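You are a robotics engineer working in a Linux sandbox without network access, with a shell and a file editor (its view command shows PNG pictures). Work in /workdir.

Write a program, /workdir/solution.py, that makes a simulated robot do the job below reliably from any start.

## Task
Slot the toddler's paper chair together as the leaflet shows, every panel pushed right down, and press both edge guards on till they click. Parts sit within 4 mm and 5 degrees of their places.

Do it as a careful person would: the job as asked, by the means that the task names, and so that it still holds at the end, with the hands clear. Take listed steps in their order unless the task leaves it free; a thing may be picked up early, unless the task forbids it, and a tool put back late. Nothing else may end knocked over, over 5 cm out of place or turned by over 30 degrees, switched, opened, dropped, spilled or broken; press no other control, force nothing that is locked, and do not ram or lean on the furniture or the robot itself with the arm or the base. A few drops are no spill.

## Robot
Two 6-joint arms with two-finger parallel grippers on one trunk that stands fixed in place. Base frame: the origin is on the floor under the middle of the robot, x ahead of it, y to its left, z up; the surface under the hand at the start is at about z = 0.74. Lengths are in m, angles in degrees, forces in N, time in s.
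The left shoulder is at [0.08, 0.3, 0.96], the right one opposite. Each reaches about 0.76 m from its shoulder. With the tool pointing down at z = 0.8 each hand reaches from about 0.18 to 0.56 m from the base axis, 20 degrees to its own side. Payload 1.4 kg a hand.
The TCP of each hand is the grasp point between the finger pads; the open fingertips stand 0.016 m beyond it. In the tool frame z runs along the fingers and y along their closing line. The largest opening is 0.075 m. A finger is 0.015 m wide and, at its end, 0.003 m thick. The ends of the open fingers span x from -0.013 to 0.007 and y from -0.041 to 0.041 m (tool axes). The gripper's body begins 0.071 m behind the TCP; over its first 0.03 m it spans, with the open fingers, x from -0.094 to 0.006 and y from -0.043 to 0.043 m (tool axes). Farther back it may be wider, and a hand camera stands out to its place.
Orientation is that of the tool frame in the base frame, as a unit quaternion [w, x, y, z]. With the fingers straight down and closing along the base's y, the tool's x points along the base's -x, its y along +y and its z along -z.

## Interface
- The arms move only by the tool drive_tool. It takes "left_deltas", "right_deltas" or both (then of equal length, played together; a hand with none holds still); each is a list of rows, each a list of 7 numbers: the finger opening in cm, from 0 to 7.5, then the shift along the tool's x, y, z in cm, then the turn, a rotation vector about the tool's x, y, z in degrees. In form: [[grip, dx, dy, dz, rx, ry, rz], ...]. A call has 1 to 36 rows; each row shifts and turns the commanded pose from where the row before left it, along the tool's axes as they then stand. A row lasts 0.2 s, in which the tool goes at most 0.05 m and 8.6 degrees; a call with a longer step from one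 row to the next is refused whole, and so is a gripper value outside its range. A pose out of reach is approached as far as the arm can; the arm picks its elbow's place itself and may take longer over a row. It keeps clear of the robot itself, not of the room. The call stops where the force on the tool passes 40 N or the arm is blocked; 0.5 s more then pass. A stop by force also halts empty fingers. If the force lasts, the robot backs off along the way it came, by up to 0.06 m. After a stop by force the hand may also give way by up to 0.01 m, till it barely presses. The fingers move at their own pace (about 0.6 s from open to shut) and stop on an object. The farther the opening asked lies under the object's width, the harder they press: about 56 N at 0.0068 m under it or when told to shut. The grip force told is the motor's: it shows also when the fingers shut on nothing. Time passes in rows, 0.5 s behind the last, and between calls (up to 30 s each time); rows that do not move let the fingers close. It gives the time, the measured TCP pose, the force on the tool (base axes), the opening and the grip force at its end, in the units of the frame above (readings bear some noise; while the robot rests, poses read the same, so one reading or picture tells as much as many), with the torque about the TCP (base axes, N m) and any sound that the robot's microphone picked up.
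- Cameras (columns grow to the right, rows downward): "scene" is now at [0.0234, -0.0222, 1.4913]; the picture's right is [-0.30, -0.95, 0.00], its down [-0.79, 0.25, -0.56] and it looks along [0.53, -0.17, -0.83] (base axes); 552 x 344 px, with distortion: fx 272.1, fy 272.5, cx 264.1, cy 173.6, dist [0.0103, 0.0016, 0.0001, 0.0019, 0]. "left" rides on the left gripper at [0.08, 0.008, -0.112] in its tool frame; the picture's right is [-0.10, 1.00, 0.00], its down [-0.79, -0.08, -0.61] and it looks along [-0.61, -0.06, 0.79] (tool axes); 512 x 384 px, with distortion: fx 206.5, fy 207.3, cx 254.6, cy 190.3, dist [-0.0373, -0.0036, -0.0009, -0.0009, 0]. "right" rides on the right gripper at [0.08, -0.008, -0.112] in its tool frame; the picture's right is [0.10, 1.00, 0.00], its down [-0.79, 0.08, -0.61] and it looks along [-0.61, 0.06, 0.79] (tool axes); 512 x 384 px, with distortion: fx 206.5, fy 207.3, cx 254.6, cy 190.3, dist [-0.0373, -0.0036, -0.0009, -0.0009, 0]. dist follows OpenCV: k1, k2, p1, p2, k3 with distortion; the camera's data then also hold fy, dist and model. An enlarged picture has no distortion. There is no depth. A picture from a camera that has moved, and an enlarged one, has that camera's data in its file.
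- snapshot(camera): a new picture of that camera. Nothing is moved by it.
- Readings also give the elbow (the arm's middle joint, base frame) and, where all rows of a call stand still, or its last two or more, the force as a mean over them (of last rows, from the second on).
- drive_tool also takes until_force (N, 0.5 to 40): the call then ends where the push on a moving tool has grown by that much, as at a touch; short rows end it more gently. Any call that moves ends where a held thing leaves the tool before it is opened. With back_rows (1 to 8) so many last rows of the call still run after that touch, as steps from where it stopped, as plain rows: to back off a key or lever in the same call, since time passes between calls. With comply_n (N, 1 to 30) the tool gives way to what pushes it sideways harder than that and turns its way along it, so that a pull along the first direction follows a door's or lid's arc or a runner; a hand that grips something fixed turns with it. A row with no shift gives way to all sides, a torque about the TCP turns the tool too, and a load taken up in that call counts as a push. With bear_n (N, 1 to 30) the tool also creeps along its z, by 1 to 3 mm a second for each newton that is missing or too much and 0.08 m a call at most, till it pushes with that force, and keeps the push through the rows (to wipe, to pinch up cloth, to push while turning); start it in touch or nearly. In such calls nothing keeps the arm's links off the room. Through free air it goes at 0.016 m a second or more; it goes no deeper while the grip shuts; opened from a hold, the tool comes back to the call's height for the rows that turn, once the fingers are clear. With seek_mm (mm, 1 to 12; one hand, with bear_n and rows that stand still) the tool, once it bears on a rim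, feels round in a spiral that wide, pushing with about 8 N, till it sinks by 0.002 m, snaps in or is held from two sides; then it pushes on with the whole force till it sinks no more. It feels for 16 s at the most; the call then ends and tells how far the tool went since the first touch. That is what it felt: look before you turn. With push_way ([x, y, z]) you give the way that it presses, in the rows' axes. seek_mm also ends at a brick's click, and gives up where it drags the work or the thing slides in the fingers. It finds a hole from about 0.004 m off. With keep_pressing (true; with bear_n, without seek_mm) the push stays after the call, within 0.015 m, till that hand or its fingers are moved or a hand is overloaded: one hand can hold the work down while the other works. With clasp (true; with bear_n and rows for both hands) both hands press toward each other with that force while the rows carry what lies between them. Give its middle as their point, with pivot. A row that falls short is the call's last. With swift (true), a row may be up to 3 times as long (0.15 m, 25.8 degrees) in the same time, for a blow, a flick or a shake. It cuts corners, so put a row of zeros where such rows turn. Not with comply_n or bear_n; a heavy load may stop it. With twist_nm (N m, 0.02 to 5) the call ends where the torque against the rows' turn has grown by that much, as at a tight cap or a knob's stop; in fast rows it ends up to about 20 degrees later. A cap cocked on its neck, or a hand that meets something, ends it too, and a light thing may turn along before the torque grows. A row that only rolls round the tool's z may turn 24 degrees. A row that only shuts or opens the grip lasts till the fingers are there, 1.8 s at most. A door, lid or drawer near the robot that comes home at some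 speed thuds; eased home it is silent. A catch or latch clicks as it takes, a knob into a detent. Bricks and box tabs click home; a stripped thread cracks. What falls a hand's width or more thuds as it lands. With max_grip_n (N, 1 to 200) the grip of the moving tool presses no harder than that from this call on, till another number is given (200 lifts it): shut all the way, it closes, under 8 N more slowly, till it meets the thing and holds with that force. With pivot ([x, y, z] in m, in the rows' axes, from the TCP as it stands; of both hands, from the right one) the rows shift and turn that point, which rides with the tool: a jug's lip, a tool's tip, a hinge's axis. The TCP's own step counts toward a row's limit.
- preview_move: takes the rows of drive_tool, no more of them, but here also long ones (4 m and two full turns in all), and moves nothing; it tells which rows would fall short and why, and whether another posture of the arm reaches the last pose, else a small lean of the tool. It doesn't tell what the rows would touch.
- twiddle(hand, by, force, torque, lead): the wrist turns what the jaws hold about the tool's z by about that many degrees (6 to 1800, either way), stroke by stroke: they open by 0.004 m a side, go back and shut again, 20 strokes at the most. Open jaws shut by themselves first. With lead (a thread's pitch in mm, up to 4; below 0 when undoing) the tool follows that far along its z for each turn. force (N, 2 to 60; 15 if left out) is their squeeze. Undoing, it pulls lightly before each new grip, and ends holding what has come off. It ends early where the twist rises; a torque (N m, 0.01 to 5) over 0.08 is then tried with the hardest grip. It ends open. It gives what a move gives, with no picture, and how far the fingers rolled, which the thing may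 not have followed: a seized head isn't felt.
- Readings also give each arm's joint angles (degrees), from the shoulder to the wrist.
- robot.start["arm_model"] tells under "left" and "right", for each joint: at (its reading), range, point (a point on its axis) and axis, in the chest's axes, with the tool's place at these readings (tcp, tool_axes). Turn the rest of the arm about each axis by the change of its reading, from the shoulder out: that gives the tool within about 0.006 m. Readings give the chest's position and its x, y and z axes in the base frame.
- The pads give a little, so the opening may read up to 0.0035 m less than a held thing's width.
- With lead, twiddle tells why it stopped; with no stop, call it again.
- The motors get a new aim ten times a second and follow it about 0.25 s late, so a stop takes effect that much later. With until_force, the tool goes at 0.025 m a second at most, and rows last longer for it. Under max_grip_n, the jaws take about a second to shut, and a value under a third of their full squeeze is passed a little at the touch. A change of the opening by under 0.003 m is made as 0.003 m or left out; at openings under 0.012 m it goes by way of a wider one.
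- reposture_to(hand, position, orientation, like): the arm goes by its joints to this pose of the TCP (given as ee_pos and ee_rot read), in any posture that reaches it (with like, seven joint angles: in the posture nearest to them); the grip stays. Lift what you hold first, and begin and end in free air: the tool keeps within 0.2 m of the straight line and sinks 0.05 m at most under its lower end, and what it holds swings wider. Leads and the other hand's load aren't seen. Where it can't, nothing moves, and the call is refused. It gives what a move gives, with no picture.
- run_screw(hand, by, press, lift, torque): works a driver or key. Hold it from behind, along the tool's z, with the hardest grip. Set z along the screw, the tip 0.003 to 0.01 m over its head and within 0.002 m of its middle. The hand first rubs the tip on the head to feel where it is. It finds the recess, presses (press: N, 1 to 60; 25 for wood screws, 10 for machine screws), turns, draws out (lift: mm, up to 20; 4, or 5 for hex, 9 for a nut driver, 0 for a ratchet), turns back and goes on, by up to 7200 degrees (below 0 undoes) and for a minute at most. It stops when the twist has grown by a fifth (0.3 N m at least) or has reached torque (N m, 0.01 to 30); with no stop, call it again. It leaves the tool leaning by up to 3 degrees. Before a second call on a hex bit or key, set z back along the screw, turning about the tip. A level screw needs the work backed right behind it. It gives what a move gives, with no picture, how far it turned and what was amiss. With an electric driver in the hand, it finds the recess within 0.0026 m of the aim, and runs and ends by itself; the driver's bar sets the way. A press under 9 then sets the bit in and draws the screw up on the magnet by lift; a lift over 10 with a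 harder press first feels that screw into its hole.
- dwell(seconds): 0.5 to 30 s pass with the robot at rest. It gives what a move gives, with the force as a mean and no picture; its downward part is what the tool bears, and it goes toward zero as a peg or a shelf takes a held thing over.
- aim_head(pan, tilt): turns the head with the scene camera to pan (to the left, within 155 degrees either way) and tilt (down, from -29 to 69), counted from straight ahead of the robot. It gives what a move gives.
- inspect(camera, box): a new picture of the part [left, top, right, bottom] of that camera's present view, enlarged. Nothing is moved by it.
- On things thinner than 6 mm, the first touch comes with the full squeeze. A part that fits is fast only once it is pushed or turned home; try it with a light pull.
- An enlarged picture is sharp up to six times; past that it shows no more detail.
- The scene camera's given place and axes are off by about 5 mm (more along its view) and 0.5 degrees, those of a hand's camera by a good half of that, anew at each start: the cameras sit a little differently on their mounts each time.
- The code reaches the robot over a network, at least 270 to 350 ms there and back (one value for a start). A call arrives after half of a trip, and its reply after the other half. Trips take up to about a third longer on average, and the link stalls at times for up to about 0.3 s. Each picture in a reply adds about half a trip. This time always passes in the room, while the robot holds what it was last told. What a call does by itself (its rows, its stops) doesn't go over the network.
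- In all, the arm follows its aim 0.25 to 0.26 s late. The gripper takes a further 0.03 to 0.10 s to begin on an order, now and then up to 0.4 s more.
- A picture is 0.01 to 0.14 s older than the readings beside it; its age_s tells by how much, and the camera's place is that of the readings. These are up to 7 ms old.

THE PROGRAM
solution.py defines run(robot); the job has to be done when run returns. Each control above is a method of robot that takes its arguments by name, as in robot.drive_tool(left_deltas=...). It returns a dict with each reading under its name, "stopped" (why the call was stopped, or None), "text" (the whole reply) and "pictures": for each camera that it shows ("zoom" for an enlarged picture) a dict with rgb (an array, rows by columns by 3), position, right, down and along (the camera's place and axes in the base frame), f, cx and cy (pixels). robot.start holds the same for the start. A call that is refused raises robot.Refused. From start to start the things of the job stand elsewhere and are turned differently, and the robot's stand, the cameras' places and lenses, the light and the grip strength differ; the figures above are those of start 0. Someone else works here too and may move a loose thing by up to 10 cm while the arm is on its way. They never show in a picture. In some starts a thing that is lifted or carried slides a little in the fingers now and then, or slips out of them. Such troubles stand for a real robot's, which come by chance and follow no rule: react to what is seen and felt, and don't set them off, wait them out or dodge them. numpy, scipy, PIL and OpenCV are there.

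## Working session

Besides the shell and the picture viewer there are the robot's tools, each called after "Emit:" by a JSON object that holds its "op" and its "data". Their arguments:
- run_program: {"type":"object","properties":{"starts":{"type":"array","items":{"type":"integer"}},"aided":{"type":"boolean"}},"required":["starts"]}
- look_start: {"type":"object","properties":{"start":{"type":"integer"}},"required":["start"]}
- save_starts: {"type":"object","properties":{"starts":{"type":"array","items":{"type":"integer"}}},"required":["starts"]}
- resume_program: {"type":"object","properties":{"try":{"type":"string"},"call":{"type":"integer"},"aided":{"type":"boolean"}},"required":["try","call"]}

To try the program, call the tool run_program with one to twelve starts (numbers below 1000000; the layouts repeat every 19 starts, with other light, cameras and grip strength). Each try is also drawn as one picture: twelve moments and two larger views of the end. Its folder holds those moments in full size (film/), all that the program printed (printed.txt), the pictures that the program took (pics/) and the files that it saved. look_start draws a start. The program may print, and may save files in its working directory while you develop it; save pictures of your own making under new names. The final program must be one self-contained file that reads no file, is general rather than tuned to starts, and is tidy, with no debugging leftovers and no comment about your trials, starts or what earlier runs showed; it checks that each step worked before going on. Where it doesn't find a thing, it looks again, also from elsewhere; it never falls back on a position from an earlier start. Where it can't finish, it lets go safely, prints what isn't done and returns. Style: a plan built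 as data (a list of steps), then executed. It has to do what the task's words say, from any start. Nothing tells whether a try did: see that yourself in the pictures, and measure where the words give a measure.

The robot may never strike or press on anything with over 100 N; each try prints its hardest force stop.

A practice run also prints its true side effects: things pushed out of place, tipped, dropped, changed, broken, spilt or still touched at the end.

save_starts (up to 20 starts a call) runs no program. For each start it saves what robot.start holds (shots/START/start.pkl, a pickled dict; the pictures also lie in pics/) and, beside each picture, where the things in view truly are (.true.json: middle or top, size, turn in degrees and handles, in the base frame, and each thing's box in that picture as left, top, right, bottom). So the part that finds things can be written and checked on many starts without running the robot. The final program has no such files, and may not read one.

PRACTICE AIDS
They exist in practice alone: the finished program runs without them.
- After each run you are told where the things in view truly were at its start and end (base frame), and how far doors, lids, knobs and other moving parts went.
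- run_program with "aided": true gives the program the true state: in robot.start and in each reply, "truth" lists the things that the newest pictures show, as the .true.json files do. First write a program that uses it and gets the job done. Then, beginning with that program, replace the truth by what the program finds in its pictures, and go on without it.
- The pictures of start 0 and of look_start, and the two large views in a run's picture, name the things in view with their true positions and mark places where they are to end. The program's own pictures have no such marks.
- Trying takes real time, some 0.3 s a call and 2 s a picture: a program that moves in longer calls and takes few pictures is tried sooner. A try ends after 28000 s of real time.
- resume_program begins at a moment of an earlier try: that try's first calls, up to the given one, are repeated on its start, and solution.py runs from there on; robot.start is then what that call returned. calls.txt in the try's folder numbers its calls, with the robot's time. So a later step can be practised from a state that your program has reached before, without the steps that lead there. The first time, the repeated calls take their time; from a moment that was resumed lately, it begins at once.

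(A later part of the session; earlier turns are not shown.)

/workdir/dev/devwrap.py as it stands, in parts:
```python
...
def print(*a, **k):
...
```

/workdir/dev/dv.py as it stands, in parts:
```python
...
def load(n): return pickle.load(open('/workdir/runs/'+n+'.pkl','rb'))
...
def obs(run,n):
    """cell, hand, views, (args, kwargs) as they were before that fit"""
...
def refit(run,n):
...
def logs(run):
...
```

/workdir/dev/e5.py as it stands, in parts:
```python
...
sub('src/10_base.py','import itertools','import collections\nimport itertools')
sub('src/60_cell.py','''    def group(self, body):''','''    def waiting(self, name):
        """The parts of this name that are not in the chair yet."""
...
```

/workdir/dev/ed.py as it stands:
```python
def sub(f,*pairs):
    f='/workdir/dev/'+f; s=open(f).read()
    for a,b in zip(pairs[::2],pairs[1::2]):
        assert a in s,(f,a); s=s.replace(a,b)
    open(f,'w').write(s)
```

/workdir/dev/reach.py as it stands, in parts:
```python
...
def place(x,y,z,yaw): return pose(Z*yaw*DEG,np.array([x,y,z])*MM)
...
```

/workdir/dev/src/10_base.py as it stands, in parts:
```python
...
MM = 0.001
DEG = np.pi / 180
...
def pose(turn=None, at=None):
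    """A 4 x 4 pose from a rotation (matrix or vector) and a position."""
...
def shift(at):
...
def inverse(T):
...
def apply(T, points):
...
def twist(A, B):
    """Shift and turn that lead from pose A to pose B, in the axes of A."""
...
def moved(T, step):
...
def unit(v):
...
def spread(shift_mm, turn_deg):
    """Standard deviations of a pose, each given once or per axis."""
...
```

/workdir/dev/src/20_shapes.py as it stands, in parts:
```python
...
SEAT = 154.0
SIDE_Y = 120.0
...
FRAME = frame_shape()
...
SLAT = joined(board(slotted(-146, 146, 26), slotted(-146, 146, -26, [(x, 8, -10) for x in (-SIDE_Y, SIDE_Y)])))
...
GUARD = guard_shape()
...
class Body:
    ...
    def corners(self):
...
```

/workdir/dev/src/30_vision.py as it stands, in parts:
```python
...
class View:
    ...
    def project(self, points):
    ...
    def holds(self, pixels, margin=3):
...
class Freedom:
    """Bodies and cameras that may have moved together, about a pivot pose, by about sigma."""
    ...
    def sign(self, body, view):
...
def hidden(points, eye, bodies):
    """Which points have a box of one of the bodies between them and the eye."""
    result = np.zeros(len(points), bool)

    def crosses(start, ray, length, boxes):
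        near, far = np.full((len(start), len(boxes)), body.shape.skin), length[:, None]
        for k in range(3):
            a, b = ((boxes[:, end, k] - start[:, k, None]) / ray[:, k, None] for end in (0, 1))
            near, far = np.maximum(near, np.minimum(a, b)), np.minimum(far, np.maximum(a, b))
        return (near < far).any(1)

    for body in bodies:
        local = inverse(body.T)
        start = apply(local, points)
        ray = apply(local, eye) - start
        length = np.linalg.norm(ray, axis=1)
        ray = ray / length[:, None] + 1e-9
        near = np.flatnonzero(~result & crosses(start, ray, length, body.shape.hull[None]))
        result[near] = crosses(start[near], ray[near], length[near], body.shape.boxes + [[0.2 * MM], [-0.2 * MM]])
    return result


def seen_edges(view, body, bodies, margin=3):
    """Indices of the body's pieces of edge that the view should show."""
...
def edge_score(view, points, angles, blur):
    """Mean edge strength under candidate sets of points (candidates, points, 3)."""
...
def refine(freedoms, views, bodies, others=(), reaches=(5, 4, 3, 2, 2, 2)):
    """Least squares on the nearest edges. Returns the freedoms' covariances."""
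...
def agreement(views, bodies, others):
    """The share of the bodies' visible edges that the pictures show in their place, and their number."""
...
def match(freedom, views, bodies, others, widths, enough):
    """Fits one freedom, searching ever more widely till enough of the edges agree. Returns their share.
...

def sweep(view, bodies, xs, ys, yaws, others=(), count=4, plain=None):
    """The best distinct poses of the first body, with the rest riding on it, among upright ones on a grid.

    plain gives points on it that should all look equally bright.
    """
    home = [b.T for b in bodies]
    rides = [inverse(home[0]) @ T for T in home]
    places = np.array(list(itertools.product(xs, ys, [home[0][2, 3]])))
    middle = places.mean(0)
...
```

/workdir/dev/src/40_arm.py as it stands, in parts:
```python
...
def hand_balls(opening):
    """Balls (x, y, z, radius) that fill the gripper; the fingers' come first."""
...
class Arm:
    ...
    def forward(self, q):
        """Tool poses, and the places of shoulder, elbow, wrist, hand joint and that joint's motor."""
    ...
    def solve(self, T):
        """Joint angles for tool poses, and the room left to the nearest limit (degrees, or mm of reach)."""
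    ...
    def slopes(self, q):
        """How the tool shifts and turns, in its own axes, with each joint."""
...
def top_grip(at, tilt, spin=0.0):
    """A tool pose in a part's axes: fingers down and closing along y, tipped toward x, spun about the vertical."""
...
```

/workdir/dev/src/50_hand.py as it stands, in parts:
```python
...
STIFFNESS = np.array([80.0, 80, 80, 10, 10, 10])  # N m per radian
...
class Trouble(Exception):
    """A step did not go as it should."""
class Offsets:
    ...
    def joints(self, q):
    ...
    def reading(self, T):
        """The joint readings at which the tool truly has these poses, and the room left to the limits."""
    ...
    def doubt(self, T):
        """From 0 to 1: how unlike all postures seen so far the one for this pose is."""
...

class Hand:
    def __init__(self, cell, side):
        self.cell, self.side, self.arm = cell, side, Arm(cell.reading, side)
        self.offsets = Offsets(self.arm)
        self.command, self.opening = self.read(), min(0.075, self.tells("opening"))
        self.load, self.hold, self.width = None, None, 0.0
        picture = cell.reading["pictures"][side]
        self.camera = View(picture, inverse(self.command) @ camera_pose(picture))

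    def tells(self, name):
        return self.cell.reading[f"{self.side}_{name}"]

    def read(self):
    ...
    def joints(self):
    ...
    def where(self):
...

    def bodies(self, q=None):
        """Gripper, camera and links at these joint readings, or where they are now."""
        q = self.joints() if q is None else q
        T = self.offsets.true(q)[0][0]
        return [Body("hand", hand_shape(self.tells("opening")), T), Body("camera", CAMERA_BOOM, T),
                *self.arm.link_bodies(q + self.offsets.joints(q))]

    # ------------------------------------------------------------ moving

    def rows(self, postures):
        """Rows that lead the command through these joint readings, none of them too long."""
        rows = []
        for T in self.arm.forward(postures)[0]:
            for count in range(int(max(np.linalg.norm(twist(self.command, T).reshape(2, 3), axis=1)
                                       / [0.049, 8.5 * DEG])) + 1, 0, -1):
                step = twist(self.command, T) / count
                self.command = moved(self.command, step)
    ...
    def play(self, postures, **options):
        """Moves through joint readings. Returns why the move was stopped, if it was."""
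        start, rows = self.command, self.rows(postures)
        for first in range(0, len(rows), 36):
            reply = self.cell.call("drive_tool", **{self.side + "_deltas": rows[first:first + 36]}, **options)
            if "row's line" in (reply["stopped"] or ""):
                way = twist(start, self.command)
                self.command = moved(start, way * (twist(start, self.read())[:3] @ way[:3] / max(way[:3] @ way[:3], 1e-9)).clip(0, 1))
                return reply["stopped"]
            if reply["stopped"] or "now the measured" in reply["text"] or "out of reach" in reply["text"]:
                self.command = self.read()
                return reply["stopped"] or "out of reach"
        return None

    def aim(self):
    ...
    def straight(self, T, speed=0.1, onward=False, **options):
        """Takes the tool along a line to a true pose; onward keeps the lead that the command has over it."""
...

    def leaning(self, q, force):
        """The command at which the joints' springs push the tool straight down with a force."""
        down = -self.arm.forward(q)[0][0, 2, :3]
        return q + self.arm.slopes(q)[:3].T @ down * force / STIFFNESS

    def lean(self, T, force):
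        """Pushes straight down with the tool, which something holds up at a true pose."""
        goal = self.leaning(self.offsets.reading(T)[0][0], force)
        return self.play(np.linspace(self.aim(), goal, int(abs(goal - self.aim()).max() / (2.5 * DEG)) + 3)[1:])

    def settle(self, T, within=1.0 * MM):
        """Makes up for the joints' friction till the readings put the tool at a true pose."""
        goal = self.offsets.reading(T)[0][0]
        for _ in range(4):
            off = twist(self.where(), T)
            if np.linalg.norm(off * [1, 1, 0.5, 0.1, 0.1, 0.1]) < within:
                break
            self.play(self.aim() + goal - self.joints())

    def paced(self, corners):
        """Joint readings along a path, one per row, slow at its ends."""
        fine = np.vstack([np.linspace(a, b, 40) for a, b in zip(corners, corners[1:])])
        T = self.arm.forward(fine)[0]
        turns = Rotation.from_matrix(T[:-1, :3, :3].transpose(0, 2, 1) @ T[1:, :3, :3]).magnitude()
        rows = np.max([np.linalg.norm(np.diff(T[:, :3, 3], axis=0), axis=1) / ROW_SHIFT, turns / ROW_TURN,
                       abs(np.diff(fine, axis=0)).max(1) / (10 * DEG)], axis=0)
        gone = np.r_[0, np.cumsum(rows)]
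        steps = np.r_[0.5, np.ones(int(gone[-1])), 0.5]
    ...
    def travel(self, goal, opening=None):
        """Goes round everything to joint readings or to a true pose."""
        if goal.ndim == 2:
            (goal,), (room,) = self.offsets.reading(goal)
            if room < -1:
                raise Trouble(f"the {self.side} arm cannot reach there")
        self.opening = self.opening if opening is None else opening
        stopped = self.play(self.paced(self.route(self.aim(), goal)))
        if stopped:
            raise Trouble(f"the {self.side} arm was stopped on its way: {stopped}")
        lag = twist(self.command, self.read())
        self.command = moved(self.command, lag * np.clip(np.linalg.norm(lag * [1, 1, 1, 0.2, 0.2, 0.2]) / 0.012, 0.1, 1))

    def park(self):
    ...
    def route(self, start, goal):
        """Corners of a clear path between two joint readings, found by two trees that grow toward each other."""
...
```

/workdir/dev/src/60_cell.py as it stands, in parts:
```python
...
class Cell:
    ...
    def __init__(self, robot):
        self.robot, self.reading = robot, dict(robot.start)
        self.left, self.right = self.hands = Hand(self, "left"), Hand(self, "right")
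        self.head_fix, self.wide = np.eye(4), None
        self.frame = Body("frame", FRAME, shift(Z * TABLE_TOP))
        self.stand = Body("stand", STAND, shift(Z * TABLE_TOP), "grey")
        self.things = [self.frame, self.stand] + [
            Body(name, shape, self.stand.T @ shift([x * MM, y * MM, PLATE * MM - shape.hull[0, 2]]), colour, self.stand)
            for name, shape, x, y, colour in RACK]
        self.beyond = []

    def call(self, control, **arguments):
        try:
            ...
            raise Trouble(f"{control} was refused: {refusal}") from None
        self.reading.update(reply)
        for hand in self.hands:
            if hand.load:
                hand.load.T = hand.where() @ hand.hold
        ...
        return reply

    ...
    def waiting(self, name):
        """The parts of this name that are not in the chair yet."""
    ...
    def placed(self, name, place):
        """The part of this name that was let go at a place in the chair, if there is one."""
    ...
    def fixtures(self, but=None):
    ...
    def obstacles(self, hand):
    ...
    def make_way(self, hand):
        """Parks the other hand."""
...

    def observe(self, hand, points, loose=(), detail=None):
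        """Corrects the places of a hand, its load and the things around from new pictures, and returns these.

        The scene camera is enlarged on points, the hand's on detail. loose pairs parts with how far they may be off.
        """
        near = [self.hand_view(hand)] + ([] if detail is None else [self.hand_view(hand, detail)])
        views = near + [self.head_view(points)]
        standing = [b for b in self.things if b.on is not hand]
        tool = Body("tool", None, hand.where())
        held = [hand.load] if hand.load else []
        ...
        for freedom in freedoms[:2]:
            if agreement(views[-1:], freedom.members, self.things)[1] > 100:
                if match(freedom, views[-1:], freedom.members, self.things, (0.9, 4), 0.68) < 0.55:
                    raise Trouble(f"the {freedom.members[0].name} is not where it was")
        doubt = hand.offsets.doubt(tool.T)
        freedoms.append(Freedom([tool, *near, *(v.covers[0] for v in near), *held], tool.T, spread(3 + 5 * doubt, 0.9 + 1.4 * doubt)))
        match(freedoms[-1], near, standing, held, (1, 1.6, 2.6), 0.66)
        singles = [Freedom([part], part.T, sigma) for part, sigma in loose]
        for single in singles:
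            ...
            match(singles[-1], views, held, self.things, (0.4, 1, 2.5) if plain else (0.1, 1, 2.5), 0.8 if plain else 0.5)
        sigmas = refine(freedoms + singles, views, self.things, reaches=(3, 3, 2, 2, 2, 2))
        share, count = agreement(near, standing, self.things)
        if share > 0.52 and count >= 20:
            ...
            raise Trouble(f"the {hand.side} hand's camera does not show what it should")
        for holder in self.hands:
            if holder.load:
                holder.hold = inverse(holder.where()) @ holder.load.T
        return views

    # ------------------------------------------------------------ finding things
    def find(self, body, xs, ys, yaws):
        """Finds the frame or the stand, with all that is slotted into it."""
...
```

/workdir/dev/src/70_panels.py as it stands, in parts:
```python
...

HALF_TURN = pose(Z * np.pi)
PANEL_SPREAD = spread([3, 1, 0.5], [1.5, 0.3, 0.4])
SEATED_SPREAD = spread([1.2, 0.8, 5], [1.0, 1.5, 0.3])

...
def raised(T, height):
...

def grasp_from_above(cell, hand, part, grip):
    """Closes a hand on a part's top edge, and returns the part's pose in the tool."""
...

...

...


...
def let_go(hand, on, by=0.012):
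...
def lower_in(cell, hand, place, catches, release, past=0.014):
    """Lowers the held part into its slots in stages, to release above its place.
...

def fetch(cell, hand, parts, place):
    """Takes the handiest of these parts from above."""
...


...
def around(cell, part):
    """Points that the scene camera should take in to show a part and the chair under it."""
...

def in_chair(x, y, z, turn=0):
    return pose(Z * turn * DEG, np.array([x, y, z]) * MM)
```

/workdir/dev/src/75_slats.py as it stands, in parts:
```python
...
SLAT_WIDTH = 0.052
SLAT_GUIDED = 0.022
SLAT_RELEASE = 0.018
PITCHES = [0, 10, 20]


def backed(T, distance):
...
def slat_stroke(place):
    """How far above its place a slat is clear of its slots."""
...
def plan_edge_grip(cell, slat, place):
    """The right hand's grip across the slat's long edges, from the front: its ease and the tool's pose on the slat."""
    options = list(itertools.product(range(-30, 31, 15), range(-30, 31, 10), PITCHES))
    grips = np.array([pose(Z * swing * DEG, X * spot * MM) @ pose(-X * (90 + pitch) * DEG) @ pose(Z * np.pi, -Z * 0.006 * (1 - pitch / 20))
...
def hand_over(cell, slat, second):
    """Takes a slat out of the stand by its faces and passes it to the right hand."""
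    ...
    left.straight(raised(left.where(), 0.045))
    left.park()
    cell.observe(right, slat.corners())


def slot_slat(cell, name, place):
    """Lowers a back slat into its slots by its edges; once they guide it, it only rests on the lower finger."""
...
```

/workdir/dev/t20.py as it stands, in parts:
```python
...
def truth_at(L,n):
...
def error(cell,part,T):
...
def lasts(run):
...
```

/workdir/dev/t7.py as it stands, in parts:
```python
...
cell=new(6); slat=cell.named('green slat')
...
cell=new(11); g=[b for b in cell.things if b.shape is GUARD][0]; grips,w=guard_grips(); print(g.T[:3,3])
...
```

View /workdir/pics/m.png

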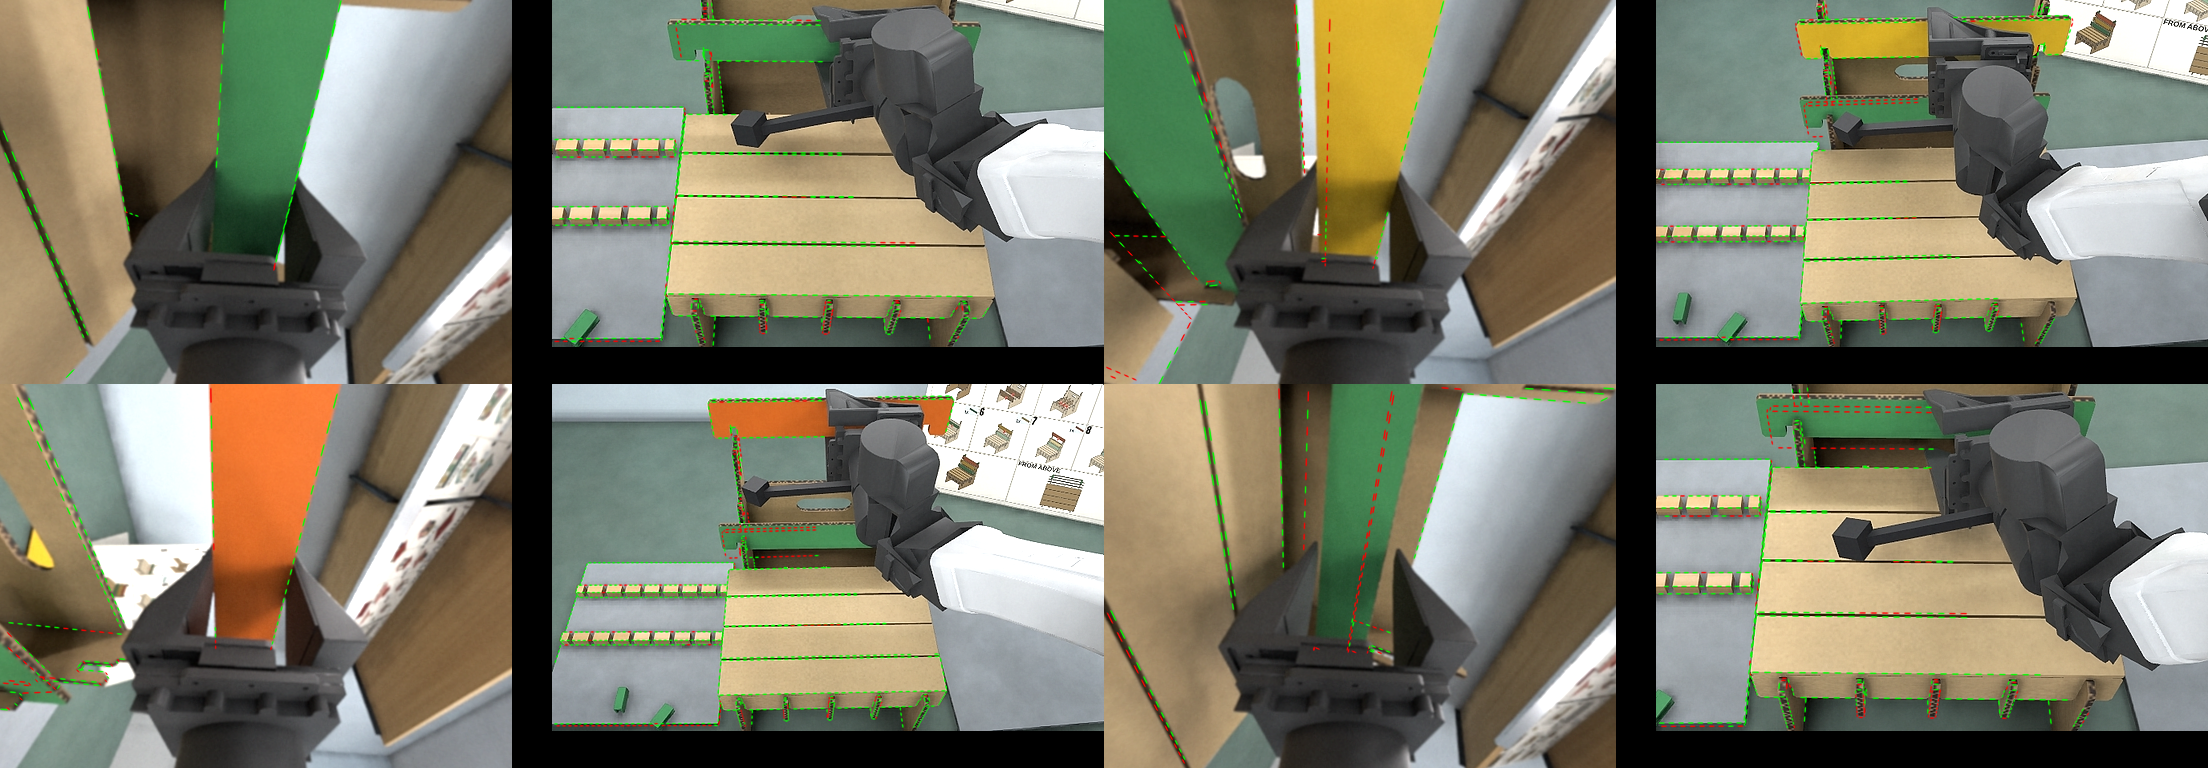

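```bash
cd /workdir/dev; cp -r src src_014; python3 - <<'E'
from ed import sub
sub('src/30_vision.py','''def sweep(view, bodies''','''def slide(views, body, others, most=0.012):
    """Moves a long part along its length to where its ends and notches best meet the pictures. Returns how far."""
    shape, shifts = body.shape, np.arange(-most, most, 0.25 * MM)
    offsets, score = shifts[:, None, None] * body.T[:3, 0], -0.5 * (shifts / most) ** 2
    for view in views:
        index = seen_edges(view, body, others)
        index = index[abs(unit(shape.half[index])[:, 0]) < 0.8]
        if len(index):
            points = apply(body.T, shape.middle[index])
            way = view.project(apply(body.T, (shape.middle + shape.half)[index])) - view.project(points)
            score += len(index) * edge_score(view, points + offsets, np.arctan2(way[:, 1], way[:, 0]), 1)
    gone = shifts[score.argmax()] * (score.max() > score[abs(shifts) < 1.1 * MM].max() + 1)
    body.T = body.T @ shift(X * gone)
    return gone


def sweep(view, bodies''')
E
cat > t21.py <<'E'
from t20 import *
for run in sys.argv[1:]:
    L=logs(run); s=run[4:]+':'
    for n in lasts(run):
        with contextlib.redirect_stdout(io.StringIO()): cell,hand,views=refit(run,n)
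        if hand.load and hand.load.shape is not GUARD:
            f=lambda e:'?' if e is None else str(e.round().astype(int).tolist()).replace(' ','')
            e=error(cell,hand.load,truth_at(L,n)); g=slide(views,hand.load,cell.things)
            s+=' %s%d%s'%(hand.load.name[:1]+hand.load.name.split()[-1][:1],n,f(e))
            if g: s+='->'+f(error(cell,hand.load,truth_at(L,n)))
    print(s)
E
(python3 t21.py 014_start39 014_start41 & python3 t21.py 014_start45 014_start52; wait)
```

```text
start45: rb58[1,0,0] fb87[1,-1,1] rr117[2,0,0] mr149[2,1,-1] lr182[0,0,-1] cc217[1,-1,-1] cc259[1,-1,-2] cc288[1,0,1] cc323[2,0,-1] gs379[2,-7,-1]->[2,1,-1] ys447[-2,0,4] rs509[3,1,0]
start52: rb55[1,0,0] fb88[0,-1,0] rr116[1,0,0] mr147[0,0,1] lr176[0,0,1] cc208[0,-1,1] cc238[1,0,-1] cc246[1,0,0] cc274[1,0,0] cc305[0,1,1] cc316[0,0,-1] cc325[0,0,-1] gs374[2,1,-1] ys421[2,1,-1] rs467[6,2,-3]
start39: rb82[0,0,0] fb111[0,-1,1] rr154[-1,-1,0] rr165[0,-1,0]->[5,-1,0] mr200[0,0,0] lr231[-1,1,0] cc265[0,0,-1] cc298[2,0,-1] cc332[2,0,-1] cc360[0,1,2] gs409[3,-4,-1]->[4,1,-1] ys464[4,1,-1] rs515[8,1,-4]
start41: rb31[0,0,0] fb61[0,0,0] rr90[-1,0,-1] mr119[0,-1,0] lr148[0,-1,1] cc192[1,0,-2] cc219[1,0,0] cc250[1,0,-1] cc256[1,0,-1] cc289[1,-1,0] gs344[1,-7,-1]->[1,-1,-1] ys532[2,-1,-1] rs604[3,1,-3]
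```

```bash
cd /workdir/dev; for r in 39 41 45 52; do echo == $r; awk '/#### 13/,0' ../runs/014_start$r/notes.txt | grep -v 'fits\|   guard' | cut -c1-200 | grep -B4 -A7 -m1 'press 0.018' ; done; python3 - <<'E'
from t20 import *
for run in ['014_start39','014_start41','014_start45','014_start52']:
    L=logs(run)
    for n in lasts(run):
        cell,hand,_,_=obs(run,n)
        if hand.load and hand.load.shape is GUARD:
            with contextlib.redirect_stdout(io.StringIO()): cell,hand,views=refit(run,n)
            print(run,n,hand.side,error(cell,hand.load,truth_at(L,n)))
print([ (l[0],l[3].keys()) for l in logs('014_start45') if l[0]==458])
E
```

```text
== 39
== 41
obs 660 l hand -0.4 0.3 -0.4 -0.6 0.5 0.5 | hold  | all 0.70/556 0.78/493 part 0.77/57 0.90/41 | fr -0.0 0.2 
obs 664 l hand -0.2 0.1 -0.7 0.2 -0.1 -0.2 | hold  | all 0.72/326 0.78/485 part 0.79/57 0.93/40 | fr 0.0 0.1 0
obs 676 l hand 2.5 -0.1 1.1 -0.2 0.1 0.1 | hold -0.5 4.6 0.7 0.7 2.3 -0.2 | all 0.80/35 0.00/0 part 0.68/87 0.00/0 | fr 0.2 0.0 0
obs 684 l hand 0.1 -0.3 -0.2 -0.0 -0.0 -0.0 | hold -0.1 0.7 0.3 0.2 0.1 0.0 | all 0.71/52 0.00/0 part 0.68/87 0.00/0 | fr 0.2 0.3 0
   press 0.018 [-1.   0.7 20.2  0.4  0.3  0.2] [1.5, -0.8, 0.6] [ 0.2  0.3 -0.3  0.   0.2  0.1] [-0.1 -0.1 -0.4 -0.3 -0.   0.1] False
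   press 0.002 [-2.6  1.5 19.2  2.1  2.1  0.4] [1.4, -1.8, 3.2] [ 0.2 -0.4 -1.3 -1.4  0.8  0. ] [ 0.4 -1.4 -1.5 -0.8 -0.1  0.1] False
   press 3 None [-0.9  1.5 18.9  0.3  0.2 -0.3] [0.9, -2.1, 3.0] [-0.  -1.2 -0.4 -3.4  0.8 -0.2] [ 0.6 -1.3 -1.3 -0.7 -0.1  0.1] False
   press 6 None [ 0.9  1.8 16.5 -0.1 -0.1 -0.6] [-0.7, 0.6, 4.0] [ 0.1 -2.5 -0.6 -5.9  1.7 -0.4] [-0.  -2.3 -1.6 -0.5  0.4 -0. ] False
   press 9 None [ 1.5  2.3 15.3 -0.1 -0.3 -0.6] [0.5, -1.5, 8.4] [ 0.1 -3.5 -1.7 -7.9  2.7 -0.1] [ 0.6 -4.3 -3.4 -1.5  0.4 -0. ] False
   press 12 None [ 1.5  1.3 12.9 -0.7 -0.9 -0.6] [0.8, 0.3, 9.6] [ 0.  -4.2 -3.  -9.4  3.6 -0.2] [-0.4 -5.1 -3.9 -1.5  0.8 -0.1] False
call 694 drive_tool ['stops so far: 1', 'stopped in row 2 (left hand): the arm was blocked (hand on something outside); the commanded pose is now the measured one']
   press 15 stopped in row 2 (left hand): the arm was blocked (hand on something outside); the commanded pose is now the measured one [-2.2  2.4 21.8  0.5  0.8 -0. ] [-0.2, 0.8, -0.6] [0. 0. 0. 0. 0. 
== 45
== 52
014_start41 684 left [ 0.559  0.528 -0.793]
014_start41 701 left [ 4.765 -0.214 -1.381]
[(458, dict_keys(['stopped', 'text', 'clock', 'left_ee_pos', 'left_ee_rot', 'left_contact_force', 'left_torque', 'left_opening', 'left_gripper_force', 'left_joint angles', 'left_elbow', 'right_ee_pos', 'right_ee_rot', 'right_contact_force', 'right_torque', 'right_opening', 'right_gripper_force', 'right_joint angles', 'right_elbow', "right joints allow a turn about the tool's z of", 'chest position', 'chest axes', 'head pan, tilt', 'heard', 'truth']))]
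```

```bash
cd /workdir/dev; python3 - <<'E'
from ed import sub
# ---- hand
sub('src/50_hand.py',
'''class Hand:
    def __init__''','''class Hand:
    watching = None

    def __init__''',
'''        start, rows = self.command, self.rows(postures)
''','''        start, rows, self.watching = self.command, self.rows(postures), None
''',
'''    def leaning(self, q, force):
        """The command at which the joints' springs push the tool straight down with a force."""
        down = -self.arm.forward(q)[0][0, 2, :3]
        return q + self.arm.slopes(q)[:3].T @ down * force / STIFFNESS

    def lean(self, T, force):
        """Pushes straight down with the tool, which something holds up at a true pose."""
        goal = self.leaning(self.offsets.reading(T)[0][0], force)
        return self.play(np.linspace(self.aim(), goal, int(abs(goal - self.aim()).max() / (2.5 * DEG)) + 3)[1:])
''','''    def leaning(self, q, force):
        """The command at which the joints' springs push the tool with a force."""
        return q + self.arm.slopes(q)[:3].T @ (force @ self.arm.forward(q)[0][0, :3, :3]) / STIFFNESS

    def push(self, force):
        """Pushes for a moment on something that holds the tool up. Returns what was heard."""
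        rest = self.aim()
        way = np.linspace(rest, self.leaning(self.joints(), force), int(np.linalg.norm(force) / 5) + 4)
        way = way[np.cumprod(self.arm.solve(self.arm.forward(way)[0])[1] > -1) > 0]
        self.play(np.vstack([way[1:], way[-1:], way[::-1], rest]))
        return self.cell.heard

    def withdraw(self, way, **options):
        """Shifts the tool till the readings show it, however hard the command pressed it against something."""
        goal = shift(way) @ self.where()
        for _ in range(3):
            if self.straight(goal, **options):
                return
            if (goal - self.where())[:3, 3] @ unit(way) < 0.012:
                return self.take_up_lag()
            self.command = self.read()

    def take_up_lag(self):
        """In free air the command cannot be far from the readings, whatever it was taken to be."""
        lag = twist(self.command, self.read())
        self.command = moved(self.command, lag * np.clip(np.linalg.norm(lag * [1, 1, 1, 0.2, 0.2, 0.2]) / 0.012, 0.1, 1))
''',
'''        stopped = self.play(self.paced(self.route(self.aim(), goal)))
        if stopped:
            raise Trouble(f"the {self.side} arm was stopped on its way: {stopped}")
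        lag = twist(self.command, self.read())
        self.command = moved(self.command, lag * np.clip(np.linalg.norm(lag * [1, 1, 1, 0.2, 0.2, 0.2]) / 0.012, 0.1, 1))
''','''        self.take_up_lag()
        stopped = self.play(self.paced(self.route(self.aim(), goal)))
        if stopped:
            raise Trouble(f"the {self.side} arm was stopped on its way: {stopped}")
        self.take_up_lag()
''')
# ---- cell
sub('src/60_cell.py',
'''        self.reading.update(reply)
''','''        self.reading.update(reply)
        self.heard = str(reply.get("heard") or "")
''',
'''        self.beyond = []
''','''        self.beyond, self.heard = [], ""
''',
'''    def observe(self, hand, points, loose=(), detail=None):''','''    def observe(self, hand, points, loose=(), detail=None, apart=None):''',
'''loose pairs parts with how far they may be off.
''','''loose pairs parts with how far they may be off;
        apart is a part that is left out of it.
''',
'''        standing = [b for b in self.things if b.on is not hand]
''','''        known = [b for b in self.things if b is not apart]
        standing = [b for b in known if b.on is not hand]
''',
'''            if agreement(views[-1:], freedom.members, self.things)[1] > 100:
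                if match(freedom, views[-1:], freedom.members, self.things, (0.9, 4), 0.68) < 0.55:
                    raise Trouble(f"the {freedom.members[0].name} is not where it was")
''','''            members = [b for b in freedom.members if b is not apart]
            if agreement(views[-1:], members, self.things)[1] > 100:
                if match(freedom, views[-1:], members, self.things, (0.9, 4), 0.68) < 0.55:
                    raise Trouble(f"the {members[0].name} is not where it was")
''',
'''        match(freedoms[-1], near, standing, held, (1, 1.6, 2.6), 0.66)
''','''        match(freedoms[-1], near, standing, self.things, (1, 1.6, 2.6), 0.66)
''',
'''        sigmas = refine(freedoms + singles, views, self.things, reaches=(3, 3, 2, 2, 2, 2))
''','''        sigmas = refine(freedoms + singles, views, known, self.things, (3, 3, 2, 2, 2, 2))
''',
'''        for holder in self.hands:
            if holder.load:
                holder.hold = inverse(holder.where()) @ holder.load.T
        return views
''','''        self.note_holds()
        return views

    def note_holds(self):
        for hand in self.hands:
            if hand.load:
                hand.hold = inverse(hand.where()) @ hand.load.T

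    def measure(self, hand, part, sigma, points, detail):
        """Fits a part to the pictures of an idle hand and of the head. Returns the share of its edges that agree."""
        views = self.observe(hand, points, (), detail, part)
        share = match(Freedom([part], part.T, sigma), views, [part], self.things, (0.3, 1, 1.8), 0.8)
        if part.shape is SLAT and slide(views, part, self.things):
            share = match(Freedom([part], part.T, sigma), views, [part], self.things, (0.3,), 0.8)
        self.note_holds()
        print("   measured", round(share, 2), ["%.2f/%d" % agreement([v], [part], self.things) for v in views])
        return share
''')
# hidden(): skip duplicates
sub('src/30_vision.py','''    for body in bodies:
        local = inverse(body.T)
''','''    for body in dict.fromkeys(bodies):
        local = inverse(body.T)
''')
E
grep -n "close_in\|lower_in\|\.lean\|leaning\|see_home\|press_down" src/*.py
```

```text
src/50_hand.py:142:    def leaning(self, q, force):
src/50_hand.py:149:        way = np.linspace(rest, self.leaning(self.joints(), force), int(np.linalg.norm(force) / 5) + 4)
src/70_panels.py:79:def close_in(cell, hand, goal, points, loose=(), within=3 * MM, detail=lambda: None):
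src/70_panels.py:104:    close_in(cell, hand, lambda: above(0.04), part.corners, [(part, kind.loose)], 6 * MM)
src/70_panels.py:135:def lower_in(cell, hand, place, catches, release, past=0.014):
src/70_panels.py:154:    close_in(cell, hand, lambda: above(catches[0] + 0.014), lambda: around(cell, part))
src/70_panels.py:183:def press_down(cell, part):
src/70_panels.py:197:    close_in(cell, hand, lambda: raised(touch, 0.02), lambda: around(cell, part))
src/70_panels.py:201:        hand.lean(raised(touch, (hand.where() - touch)[2, 3]), force)
src/70_panels.py:206:def see_home(cell, hand, part, place):
src/70_panels.py:211:        hand = press_down(cell, part)
src/70_panels.py:238:        lower_in(cell, hand, way, kind.catches, kind.release)
src/70_panels.py:242:    see_home(cell, hand, cell.placed(name, place), place)
src/75_slats.py:69:    close_in(cell, right, lambda: backed(slat.T @ second, 0.04), slat.corners, [(slat, spread(2, 0.8))], 5 * MM)
src/75_slats.py:97:        lower_in(cell, hand, place, [slat_stroke(place)], slat_stroke(place) - SLAT_GUIDED, SLAT_GUIDED)
src/75_slats.py:104:    see_home(cell, hand, cell.placed(name, place), place)
src/80_guards.py:149:        costs[h, 1 + post, g] += 25 * np.linalg.norm(twist(*hand.arm.forward([q, hand.leaning(q, 10)])[0])[:3])
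src/80_guards.py:172:    close_in(cell, hand, lambda: at_guard(0.028), lambda: near(guard, 0.08), [(guard, LYING_SPREAD)], 4 * MM, lambda: near(guard))
src/80_guards.py:189:    close_in(cell, hand, lambda: at_rest(0.02), lambda: near(guard, 0.08), (), 6 * MM, lambda: near(guard))
src/80_guards.py:207:    close_in(cell, hand, lambda: above(0.026), lambda: near(guard, 0.08), (), 1.5 * MM, lambda: near(guard))
src/80_guards.py:213:        stopped = hand.lean(rest, force)
src/80_guards.py:218:    hand.lean(rest, 0)
```

```bash
cd /workdir/dev; python3 - <<'E'
import re
from ed import sub
s=open('src/70_panels.py').read()
def cut(s,a,b,new):
    i=s.index(a); j=s.index(b,i); return s[:i]+new+s[j:]
s=cut(s,'def close_in(','def grasp_from_above(','''def look(cell, hand, points, loose=(), detail=None):
    """Looks with a hand's own camera and the head's, and makes sure that the parts in question are there."""
    views = cell.observe(hand, points, loose, detail)
    for part in [part for part, _ in loose] + ([hand.load] if hand.load else []):
        share, count = agreement(views, [part], cell.things)
        if share < 0.5 or count < 8:
            raise Trouble(f"the {part.name} is not where it was")


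def close_in(hand, goal, look_anew, within=3 * MM):
    """Looks and corrects till the tool truly stands at the pose that goal() gives."""
    for _ in range(4):
        look_anew()
        off = np.linalg.norm(twist(hand.where(), goal()) * [1, 1, 1, 0.14, 0.14, 0.14])
        if off > within:
            hand.straight(goal())
        hand.settle(goal(), within / 3)
        if off < 2 * within:
            return
    raise Trouble(f"the {hand.side} hand does not come to rest in its place")


def post_watcher(cell, hand, spot, busy=()):
    """Takes an idle hand to where its camera looks across the chair at a spot in it, clear of the busy bodies."""
    if np.array_equal(hand.watching, spot):
        return
    random, count, target = np.random.default_rng(0), 5000, apply(cell.frame.T, spot)
    aside = random.uniform((-0.15, 0.13, 0.02), (0.03, 0.42, 0.22), (count, 3)) * [1, hand.arm.sign, 1]
    eyes, distances = apply(cell.frame.T, spot + aside), np.linalg.norm(aside, axis=1)
    sights = unit(target - eyes)
    rays = unit(hand.camera.rays(random.uniform((0.22, 0.15), (0.78, 0.3), (count, 2)) * hand.camera.size))
    turns = (Rotation.from_rotvec(sights * random.uniform(-np.pi, np.pi, (count, 1)))
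             * Rotation.from_rotvec(unit(np.cross(rays, sights)) * np.arccos((rays * sights).sum(1, keepdims=True))))
    poses = np.tile(np.eye(4), (count, 1, 1))
    poses[:, :3, :3], poses[:, :3, 3] = turns.as_matrix(), eyes - turns.apply(hand.camera.T[:3, 3])
    q, room = hand.offsets.reading(poses)
    costs = (7 * abs(aside[:, 0]) / distances + 8 * distances + 3 * abs(aside[:, 2] / distances - 0.45)
             + 0.5 * np.linalg.norm(q - hand.joints(), axis=1) + 100 * (room < 6))
    best = np.argsort(costs)[:min(300, (room >= 6).sum())]
    if len(best):
        best = best[hand.room(q[best], [*cell.obstacles(hand), *busy], hand_balls(hand.opening)) > 0.035][:20]
    if not len(best):
        raise Trouble(f"the {hand.side} hand finds no place to watch from")
    posts = apply(cell.frame.T, [(spot[0], y, spot[2]) for y in (-0.14, -0.1, 0.1, 0.14)])
    landmarks = apply(cell.frame.T, FRAME.middle[FRAME.middle[:, 2] > SEAT * MM])
    for k in best:
        own = hand.bodies(q[k])
        shown = hand.camera.holds(hand.camera.project(apply(inverse(poses[k]), landmarks)))
        costs[k] += (10 * hidden(target[None], eyes[k], [*busy])[0] + 2 * hidden(posts, cell.wide.T[:3, 3], own).sum()
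                     - 3 * (shown & ~hidden(landmarks, eyes[k], [own[0], *busy])).mean())
    k = best[costs[best].argmin()]
    print("   watch", hand.side, (aside[k] / MM).round(), (q[k] / DEG).round(), round(costs[k], 1), len(best))
    hand.travel(q[k])
    hand.watching = spot


''')
s=s.replace('close_in(cell, hand, lambda: above(0.04), part.corners, [(part, kind.loose)], 6 * MM)','close_in(hand, lambda: above(0.04), lambda: look(cell, hand, part.corners(), [(part, kind.loose)]), 6 * MM)')
s=cut(s,'def lower_in(','def fetch(','''def lower_in(cell, hand, place, catches, release, look_anew, within=3 * MM):
    """Lowers the held part into its slots in stages, to release above its place.

    catches are the heights at which it can come down on a rim, each with the axis along which it is then likely off.
    There it is lifted a little, looked at and tried beside that spot.
    """
    part, beside, top = hand.load, np.zeros(3), catches[0][0]

    def above(height):
        return raised(cell.frame.T @ place @ shift(beside) @ inverse(hand.hold), height)

    def lower(height):
        hand.straight(above(height), onward=True)
        print("   lowered", round(height / MM), (twist(cell.frame.T @ place, part.T) * [1e3, 1e3, 1e3, 57, 57, 57]).round(1))
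        return twist(cell.frame.T @ place @ shift(beside), part.T)[:3]

    def passes(catch):
        goal = max(catch - 0.014, release)
        if hand.where()[2, 3] > above(catch + 0.009)[2, 3] and np.linalg.norm(lower(catch + 0.006)[:2]) > within / 2.5:
            lower(catch + 0.003)
        return any(lower(goal)[2] < max(goal + 0.004, catch - 0.007) for _ in range(2))

    hand.travel(shift(-cell.frame.T[:3, 0] * 0.01) @ above(top + 0.03 + 0.015 * hand.offsets.doubt(above(top))))
    close_in(hand, lambda: above(top + 0.014), look_anew, within)
    for catch, axis in catches:
        nudges = iter((0, 1, -1, 2, -2))
        while not passes(catch):
            hand.straight(above(catch + 0.014))
            nudge = next(nudges, None)
            if nudge is None:
                hand.straight(above(top + 0.02))
                raise Trouble(f"the {part.name} does not go into its slots")
            look_anew()
            beside[axis] = nudge * within
            hand.settle(above(catch + 0.014), within / 3)
    if catches[-1][0] - 0.014 > release + MM:
        lower(release)


def height_off(cell, part, place):
    """How far a part stands above or below its place, at its worst corner."""
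    return abs(part.corners() - apply(cell.frame.T @ place, part.shape.corners))[:, 2].max()


def look_at_seat(cell, hand, part, place):
    """Finds a part that was let go at a place. Returns the share of its edges that agree."""
    views = cell.observe(hand, around(cell, part))
    return match(Freedom([part], part.T, SEATED_SPREAD), views, [part], cell.things, (0.3, 1, 3), 0.8)


def press_down(cell, part, place):
    """Presses with closed fingers on the top of a part, toward its higher end, and draws it along into its notches."""
    options = list(itertools.product((0, 25, 75, 100), (-20, -10, 0, 10, 20, 30, 65, 75, 85), (90, -90)))
    top, end = part.shape.hull[1, 2], np.sign(part.T[2, 0]) or 1
    best_spot = 100 if abs(part.T[2, 0]) > DEG else 0
    touches = np.array([top_grip([end * spot * MM, 0, top], tilt * DEG, spin * DEG)
                        @ shift([0.002, 0, -0.015] if tilt < 45 else [-0.005, 0, -0.007]) for spot, tilt, spin in options])
    poses, costs = part.T @ touches, np.array([abs(tilt) / 30 + abs(spot - best_spot) / 40 for spot, tilt, _ in options])
    ease = np.array([hand.ease((raised(poses, 0.04), 0, []), (poses, 0, cell.fixtures(part))) for hand in cell.hands])
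    h, k = np.unravel_index((ease - costs * (ease > 4) - 8 * (ease <= 4)).argmax(), ease.shape)
    if ease[h, k] < 0:
        raise Trouble(f"the top of the {part.name} cannot be reached")
    hand, touch, along = cell.hands[h], inverse(cell.frame.T) @ poses[k], twist(part.T, cell.frame.T @ place)[0]
    cell.make_way(hand)
    hand.travel(raised(poses[k], 0.04), 0)
    close_in(hand, lambda: raised(cell.frame.T @ touch, 0.02), lambda: look(cell, hand, around(cell, part)))
    for height in (0.008, -0.006):
        hand.straight(raised(cell.frame.T @ touch, height), onward=True)
    if abs(along) > 2 * MM:
        hand.straight(shift(part.T[:3, 0] * along * 1.3 - Z * 0.008) @ hand.where(), onward=True)
    hand.push(-8 * Z)
    hand.withdraw(Z * 0.045)
    return hand


def see_home(cell, hand, part, place, find=look_at_seat):
    """Makes sure that a part is right down in its slots."""
    for _ in range(4):
        part.T = cell.frame.T @ place
        share = find(cell, hand, part, place)
        print("   seated", round(share, 2), (twist(cell.frame.T @ place, part.T) * [1e3, 1e3, 1e3, 57, 57, 57]).round(1))
        if share < 0.5:
            raise Trouble(f"the {part.name} is not seen in its place")
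        if height_off(cell, part, place) < 3 * MM:
            return
        hand = press_down(cell, part, place)
    raise Trouble(f"the {part.name} does not go right down")


''')
s=s.replace('''lower_in(cell, hand, way, kind.catches, kind.release)''','''lower_in(cell, hand, way, list(zip(kind.catches, (ACROSS, ALONG))), kind.release, lambda: look(cell, hand, around(cell, part)))''')
s=s.replace('''HALF_TURN = pose(Z * np.pi)
''','''HALF_TURN = pose(Z * np.pi)
ALONG, ACROSS = 0, 1
''')
open('src/70_panels.py','w').write(s)

s=open('src/75_slats.py').read()
s=s.replace('''SLAT_GUIDED = 0.022
SLAT_RELEASE = 0.018
PITCHES = [0, 10, 20]
''','''SLAT_NOTCH = 0.016
SLAT_RELEASE = 0.014
HELD_SLAT_SPREAD = spread(4, [1, 1, 1])
SEATED_SLAT_SPREAD = spread([2.5, 0.5, 7], [0.7, 1.8, 0.15])
''').replace('PITCHES))','(10, 20)))')
s=s.replace('close_in(cell, right, lambda: backed(slat.T @ second, 0.04), slat.corners, [(slat, spread(2, 0.8))], 5 * MM)','close_in(right, lambda: backed(slat.T @ second, 0.04), lambda: look(cell, right, slat.corners(), [(slat, spread(2, 0.8))]), 5 * MM)')
s=s.replace('''    left.park()
    cell.observe(right, slat.corners())
''','''    cell.observe(right, slat.corners())
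''')
s=s[:s.index('def slot_slat(')]+'''def slot_mouth(place):
    """The middle of the upper end of a slat's left slot."""
    return np.array([place[0, 3], SIDE_Y * MM, place[2, 3] + slat_stroke(place) - SLAT_WIDTH / 2])


def watch_slat(cell, slat, place, sigma):
    """Measures a slat from beyond its left end. Returns the share of its edges that agree."""
    mouth = apply(cell.frame.T, slot_mouth(place))
    return cell.measure(cell.left, slat, sigma, around(cell, slat), np.vstack([slat.corners(), cube_round(mouth)]))


def find_seated_slat(cell, _, slat, place):
    if cell.left.watching is None:
        cell.make_way(cell.left)
    post_watcher(cell, cell.left, slot_mouth(place))
    return watch_slat(cell, slat, place, SEATED_SLAT_SPREAD)


def lower_slat(cell, slat, place):
    """Lowers a slat by its edges while the left hand watches; once the slots guide it, it only rests on the lower finger."""
    hand, stroke = cell.right, slat_stroke(place)

    def above(height):
        return raised(cell.frame.T @ place @ inverse(hand.hold), height)

    def look_anew():
        if watch_slat(cell, slat, place, HELD_SLAT_SPREAD) < 0.55:
            raise Trouble(f"the {slat.name} is not seen over its slots")

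    post_watcher(cell, cell.left, slot_mouth(place), hand.bodies_at(above(stroke + 0.04), above(0)))
    guided = max(stroke - SLAT_NOTCH - 0.016, SLAT_RELEASE)
    lower_in(cell, hand, place, [(stroke, ALONG), (stroke - SLAT_NOTCH, ACROSS)], guided, look_anew)
    let_go(hand, cell.frame, 0.004)
    slat.T = cell.frame.T @ place
    if guided > SLAT_RELEASE:
        hand.straight(above(SLAT_RELEASE), 0.05, onward=True)
    print("   loose", (twist(slat.T, hand.where() @ hand.hold) * [1e3, 1e3, 1e3, 57, 57, 57]).round(1))
    hand.opening += 0.003
    hand.straight(shift(-0.016 * unit(hand.where()[:3, 2] * [1, 1, 0])) @ above(SLAT_RELEASE), 0.03, onward=True)
    hand.straight(backed(hand.where(), 0.035), 0.05, onward=True)


def slot_slat(cell, name, place):
    """Brings a back slat to its slots by way of both hands."""
    if not cell.placed(name, place):
        slat = cell.waiting(name)[0]
        if not cell.right.load:
            ease, grip = plan_edge_grip(cell, slat, place)
            print("   edge grip", round(ease, 1), grip[:3, 3].round(3), grip[:3, 2].round(2))
            if ease < 0:
                raise Trouble(f"the place of the {name} cannot be reached")
            hand_over(cell, slat, grip)
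        lower_slat(cell, slat, place)
    see_home(cell, cell.left, cell.placed(name, place), place, find_seated_slat)


'''
open('src/75_slats.py','w').write(s)
sub('src/50_hand.py','''    # ------------------------------------------------------------ moving
''','''    def bodies_at(self, *poses):
        return [body for q in self.offsets.reading(np.array(poses))[0] for body in self.bodies(q)]

    # ------------------------------------------------------------ moving
''')
sub('src/70_panels.py','''def in_chair(''','''def cube_round(point, reach=0.03):
    return point + reach * np.array(list(itertools.product((-1, 1), repeat=3)))


def in_chair(''')
E
sed -n '/^def hand_over/,/^def slot_mouth/p' src/75_slats.py
```

```text
def hand_over(cell, slat, second):
    """Takes a slat out of the stand by its faces and passes it to the right hand."""
    left, right = cell.hands
    cell.make_way(left)
    get_bearings(cell, left, cell.stand)
    first, meeting = plan_hand_over(cell, slat, second)
    take_from_above(cell, left, slat, first)
    left.travel(meeting @ inverse(left.hold))
    cell.observe(left, slat.corners())
    right.travel(backed(slat.T @ second, 0.06), 0.075)
    close_in(right, lambda: backed(slat.T @ second, 0.04), lambda: look(cell, right, slat.corners(), [(slat, spread(2, 0.8))]), 5 * MM)
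    if right.straight(slat.T @ second, until_force=12):
        right.straight(backed(right.where(), 0.04))
        raise Trouble(f"the right hand met something on its way to the {slat.name}")
    right.settle(slat.T @ second)
    hold = inverse(right.where()) @ slat.T
    if abs(right.grip(0, max_grip_n=30) - SLAT_WIDTH + MM) > 3 * MM:
        right.grip(0.075)
        right.straight(backed(right.where(), 0.04))
        raise Trouble(f"the right hand did not close on the {slat.name}")
    let_go(left, None, 0.02)
    right.take(slat, shift(-Y * hold[1, 3]) @ hold)
    left.straight(raised(left.where(), 0.045))
    cell.observe(right, slat.corners())


def slot_mouth(place):
```

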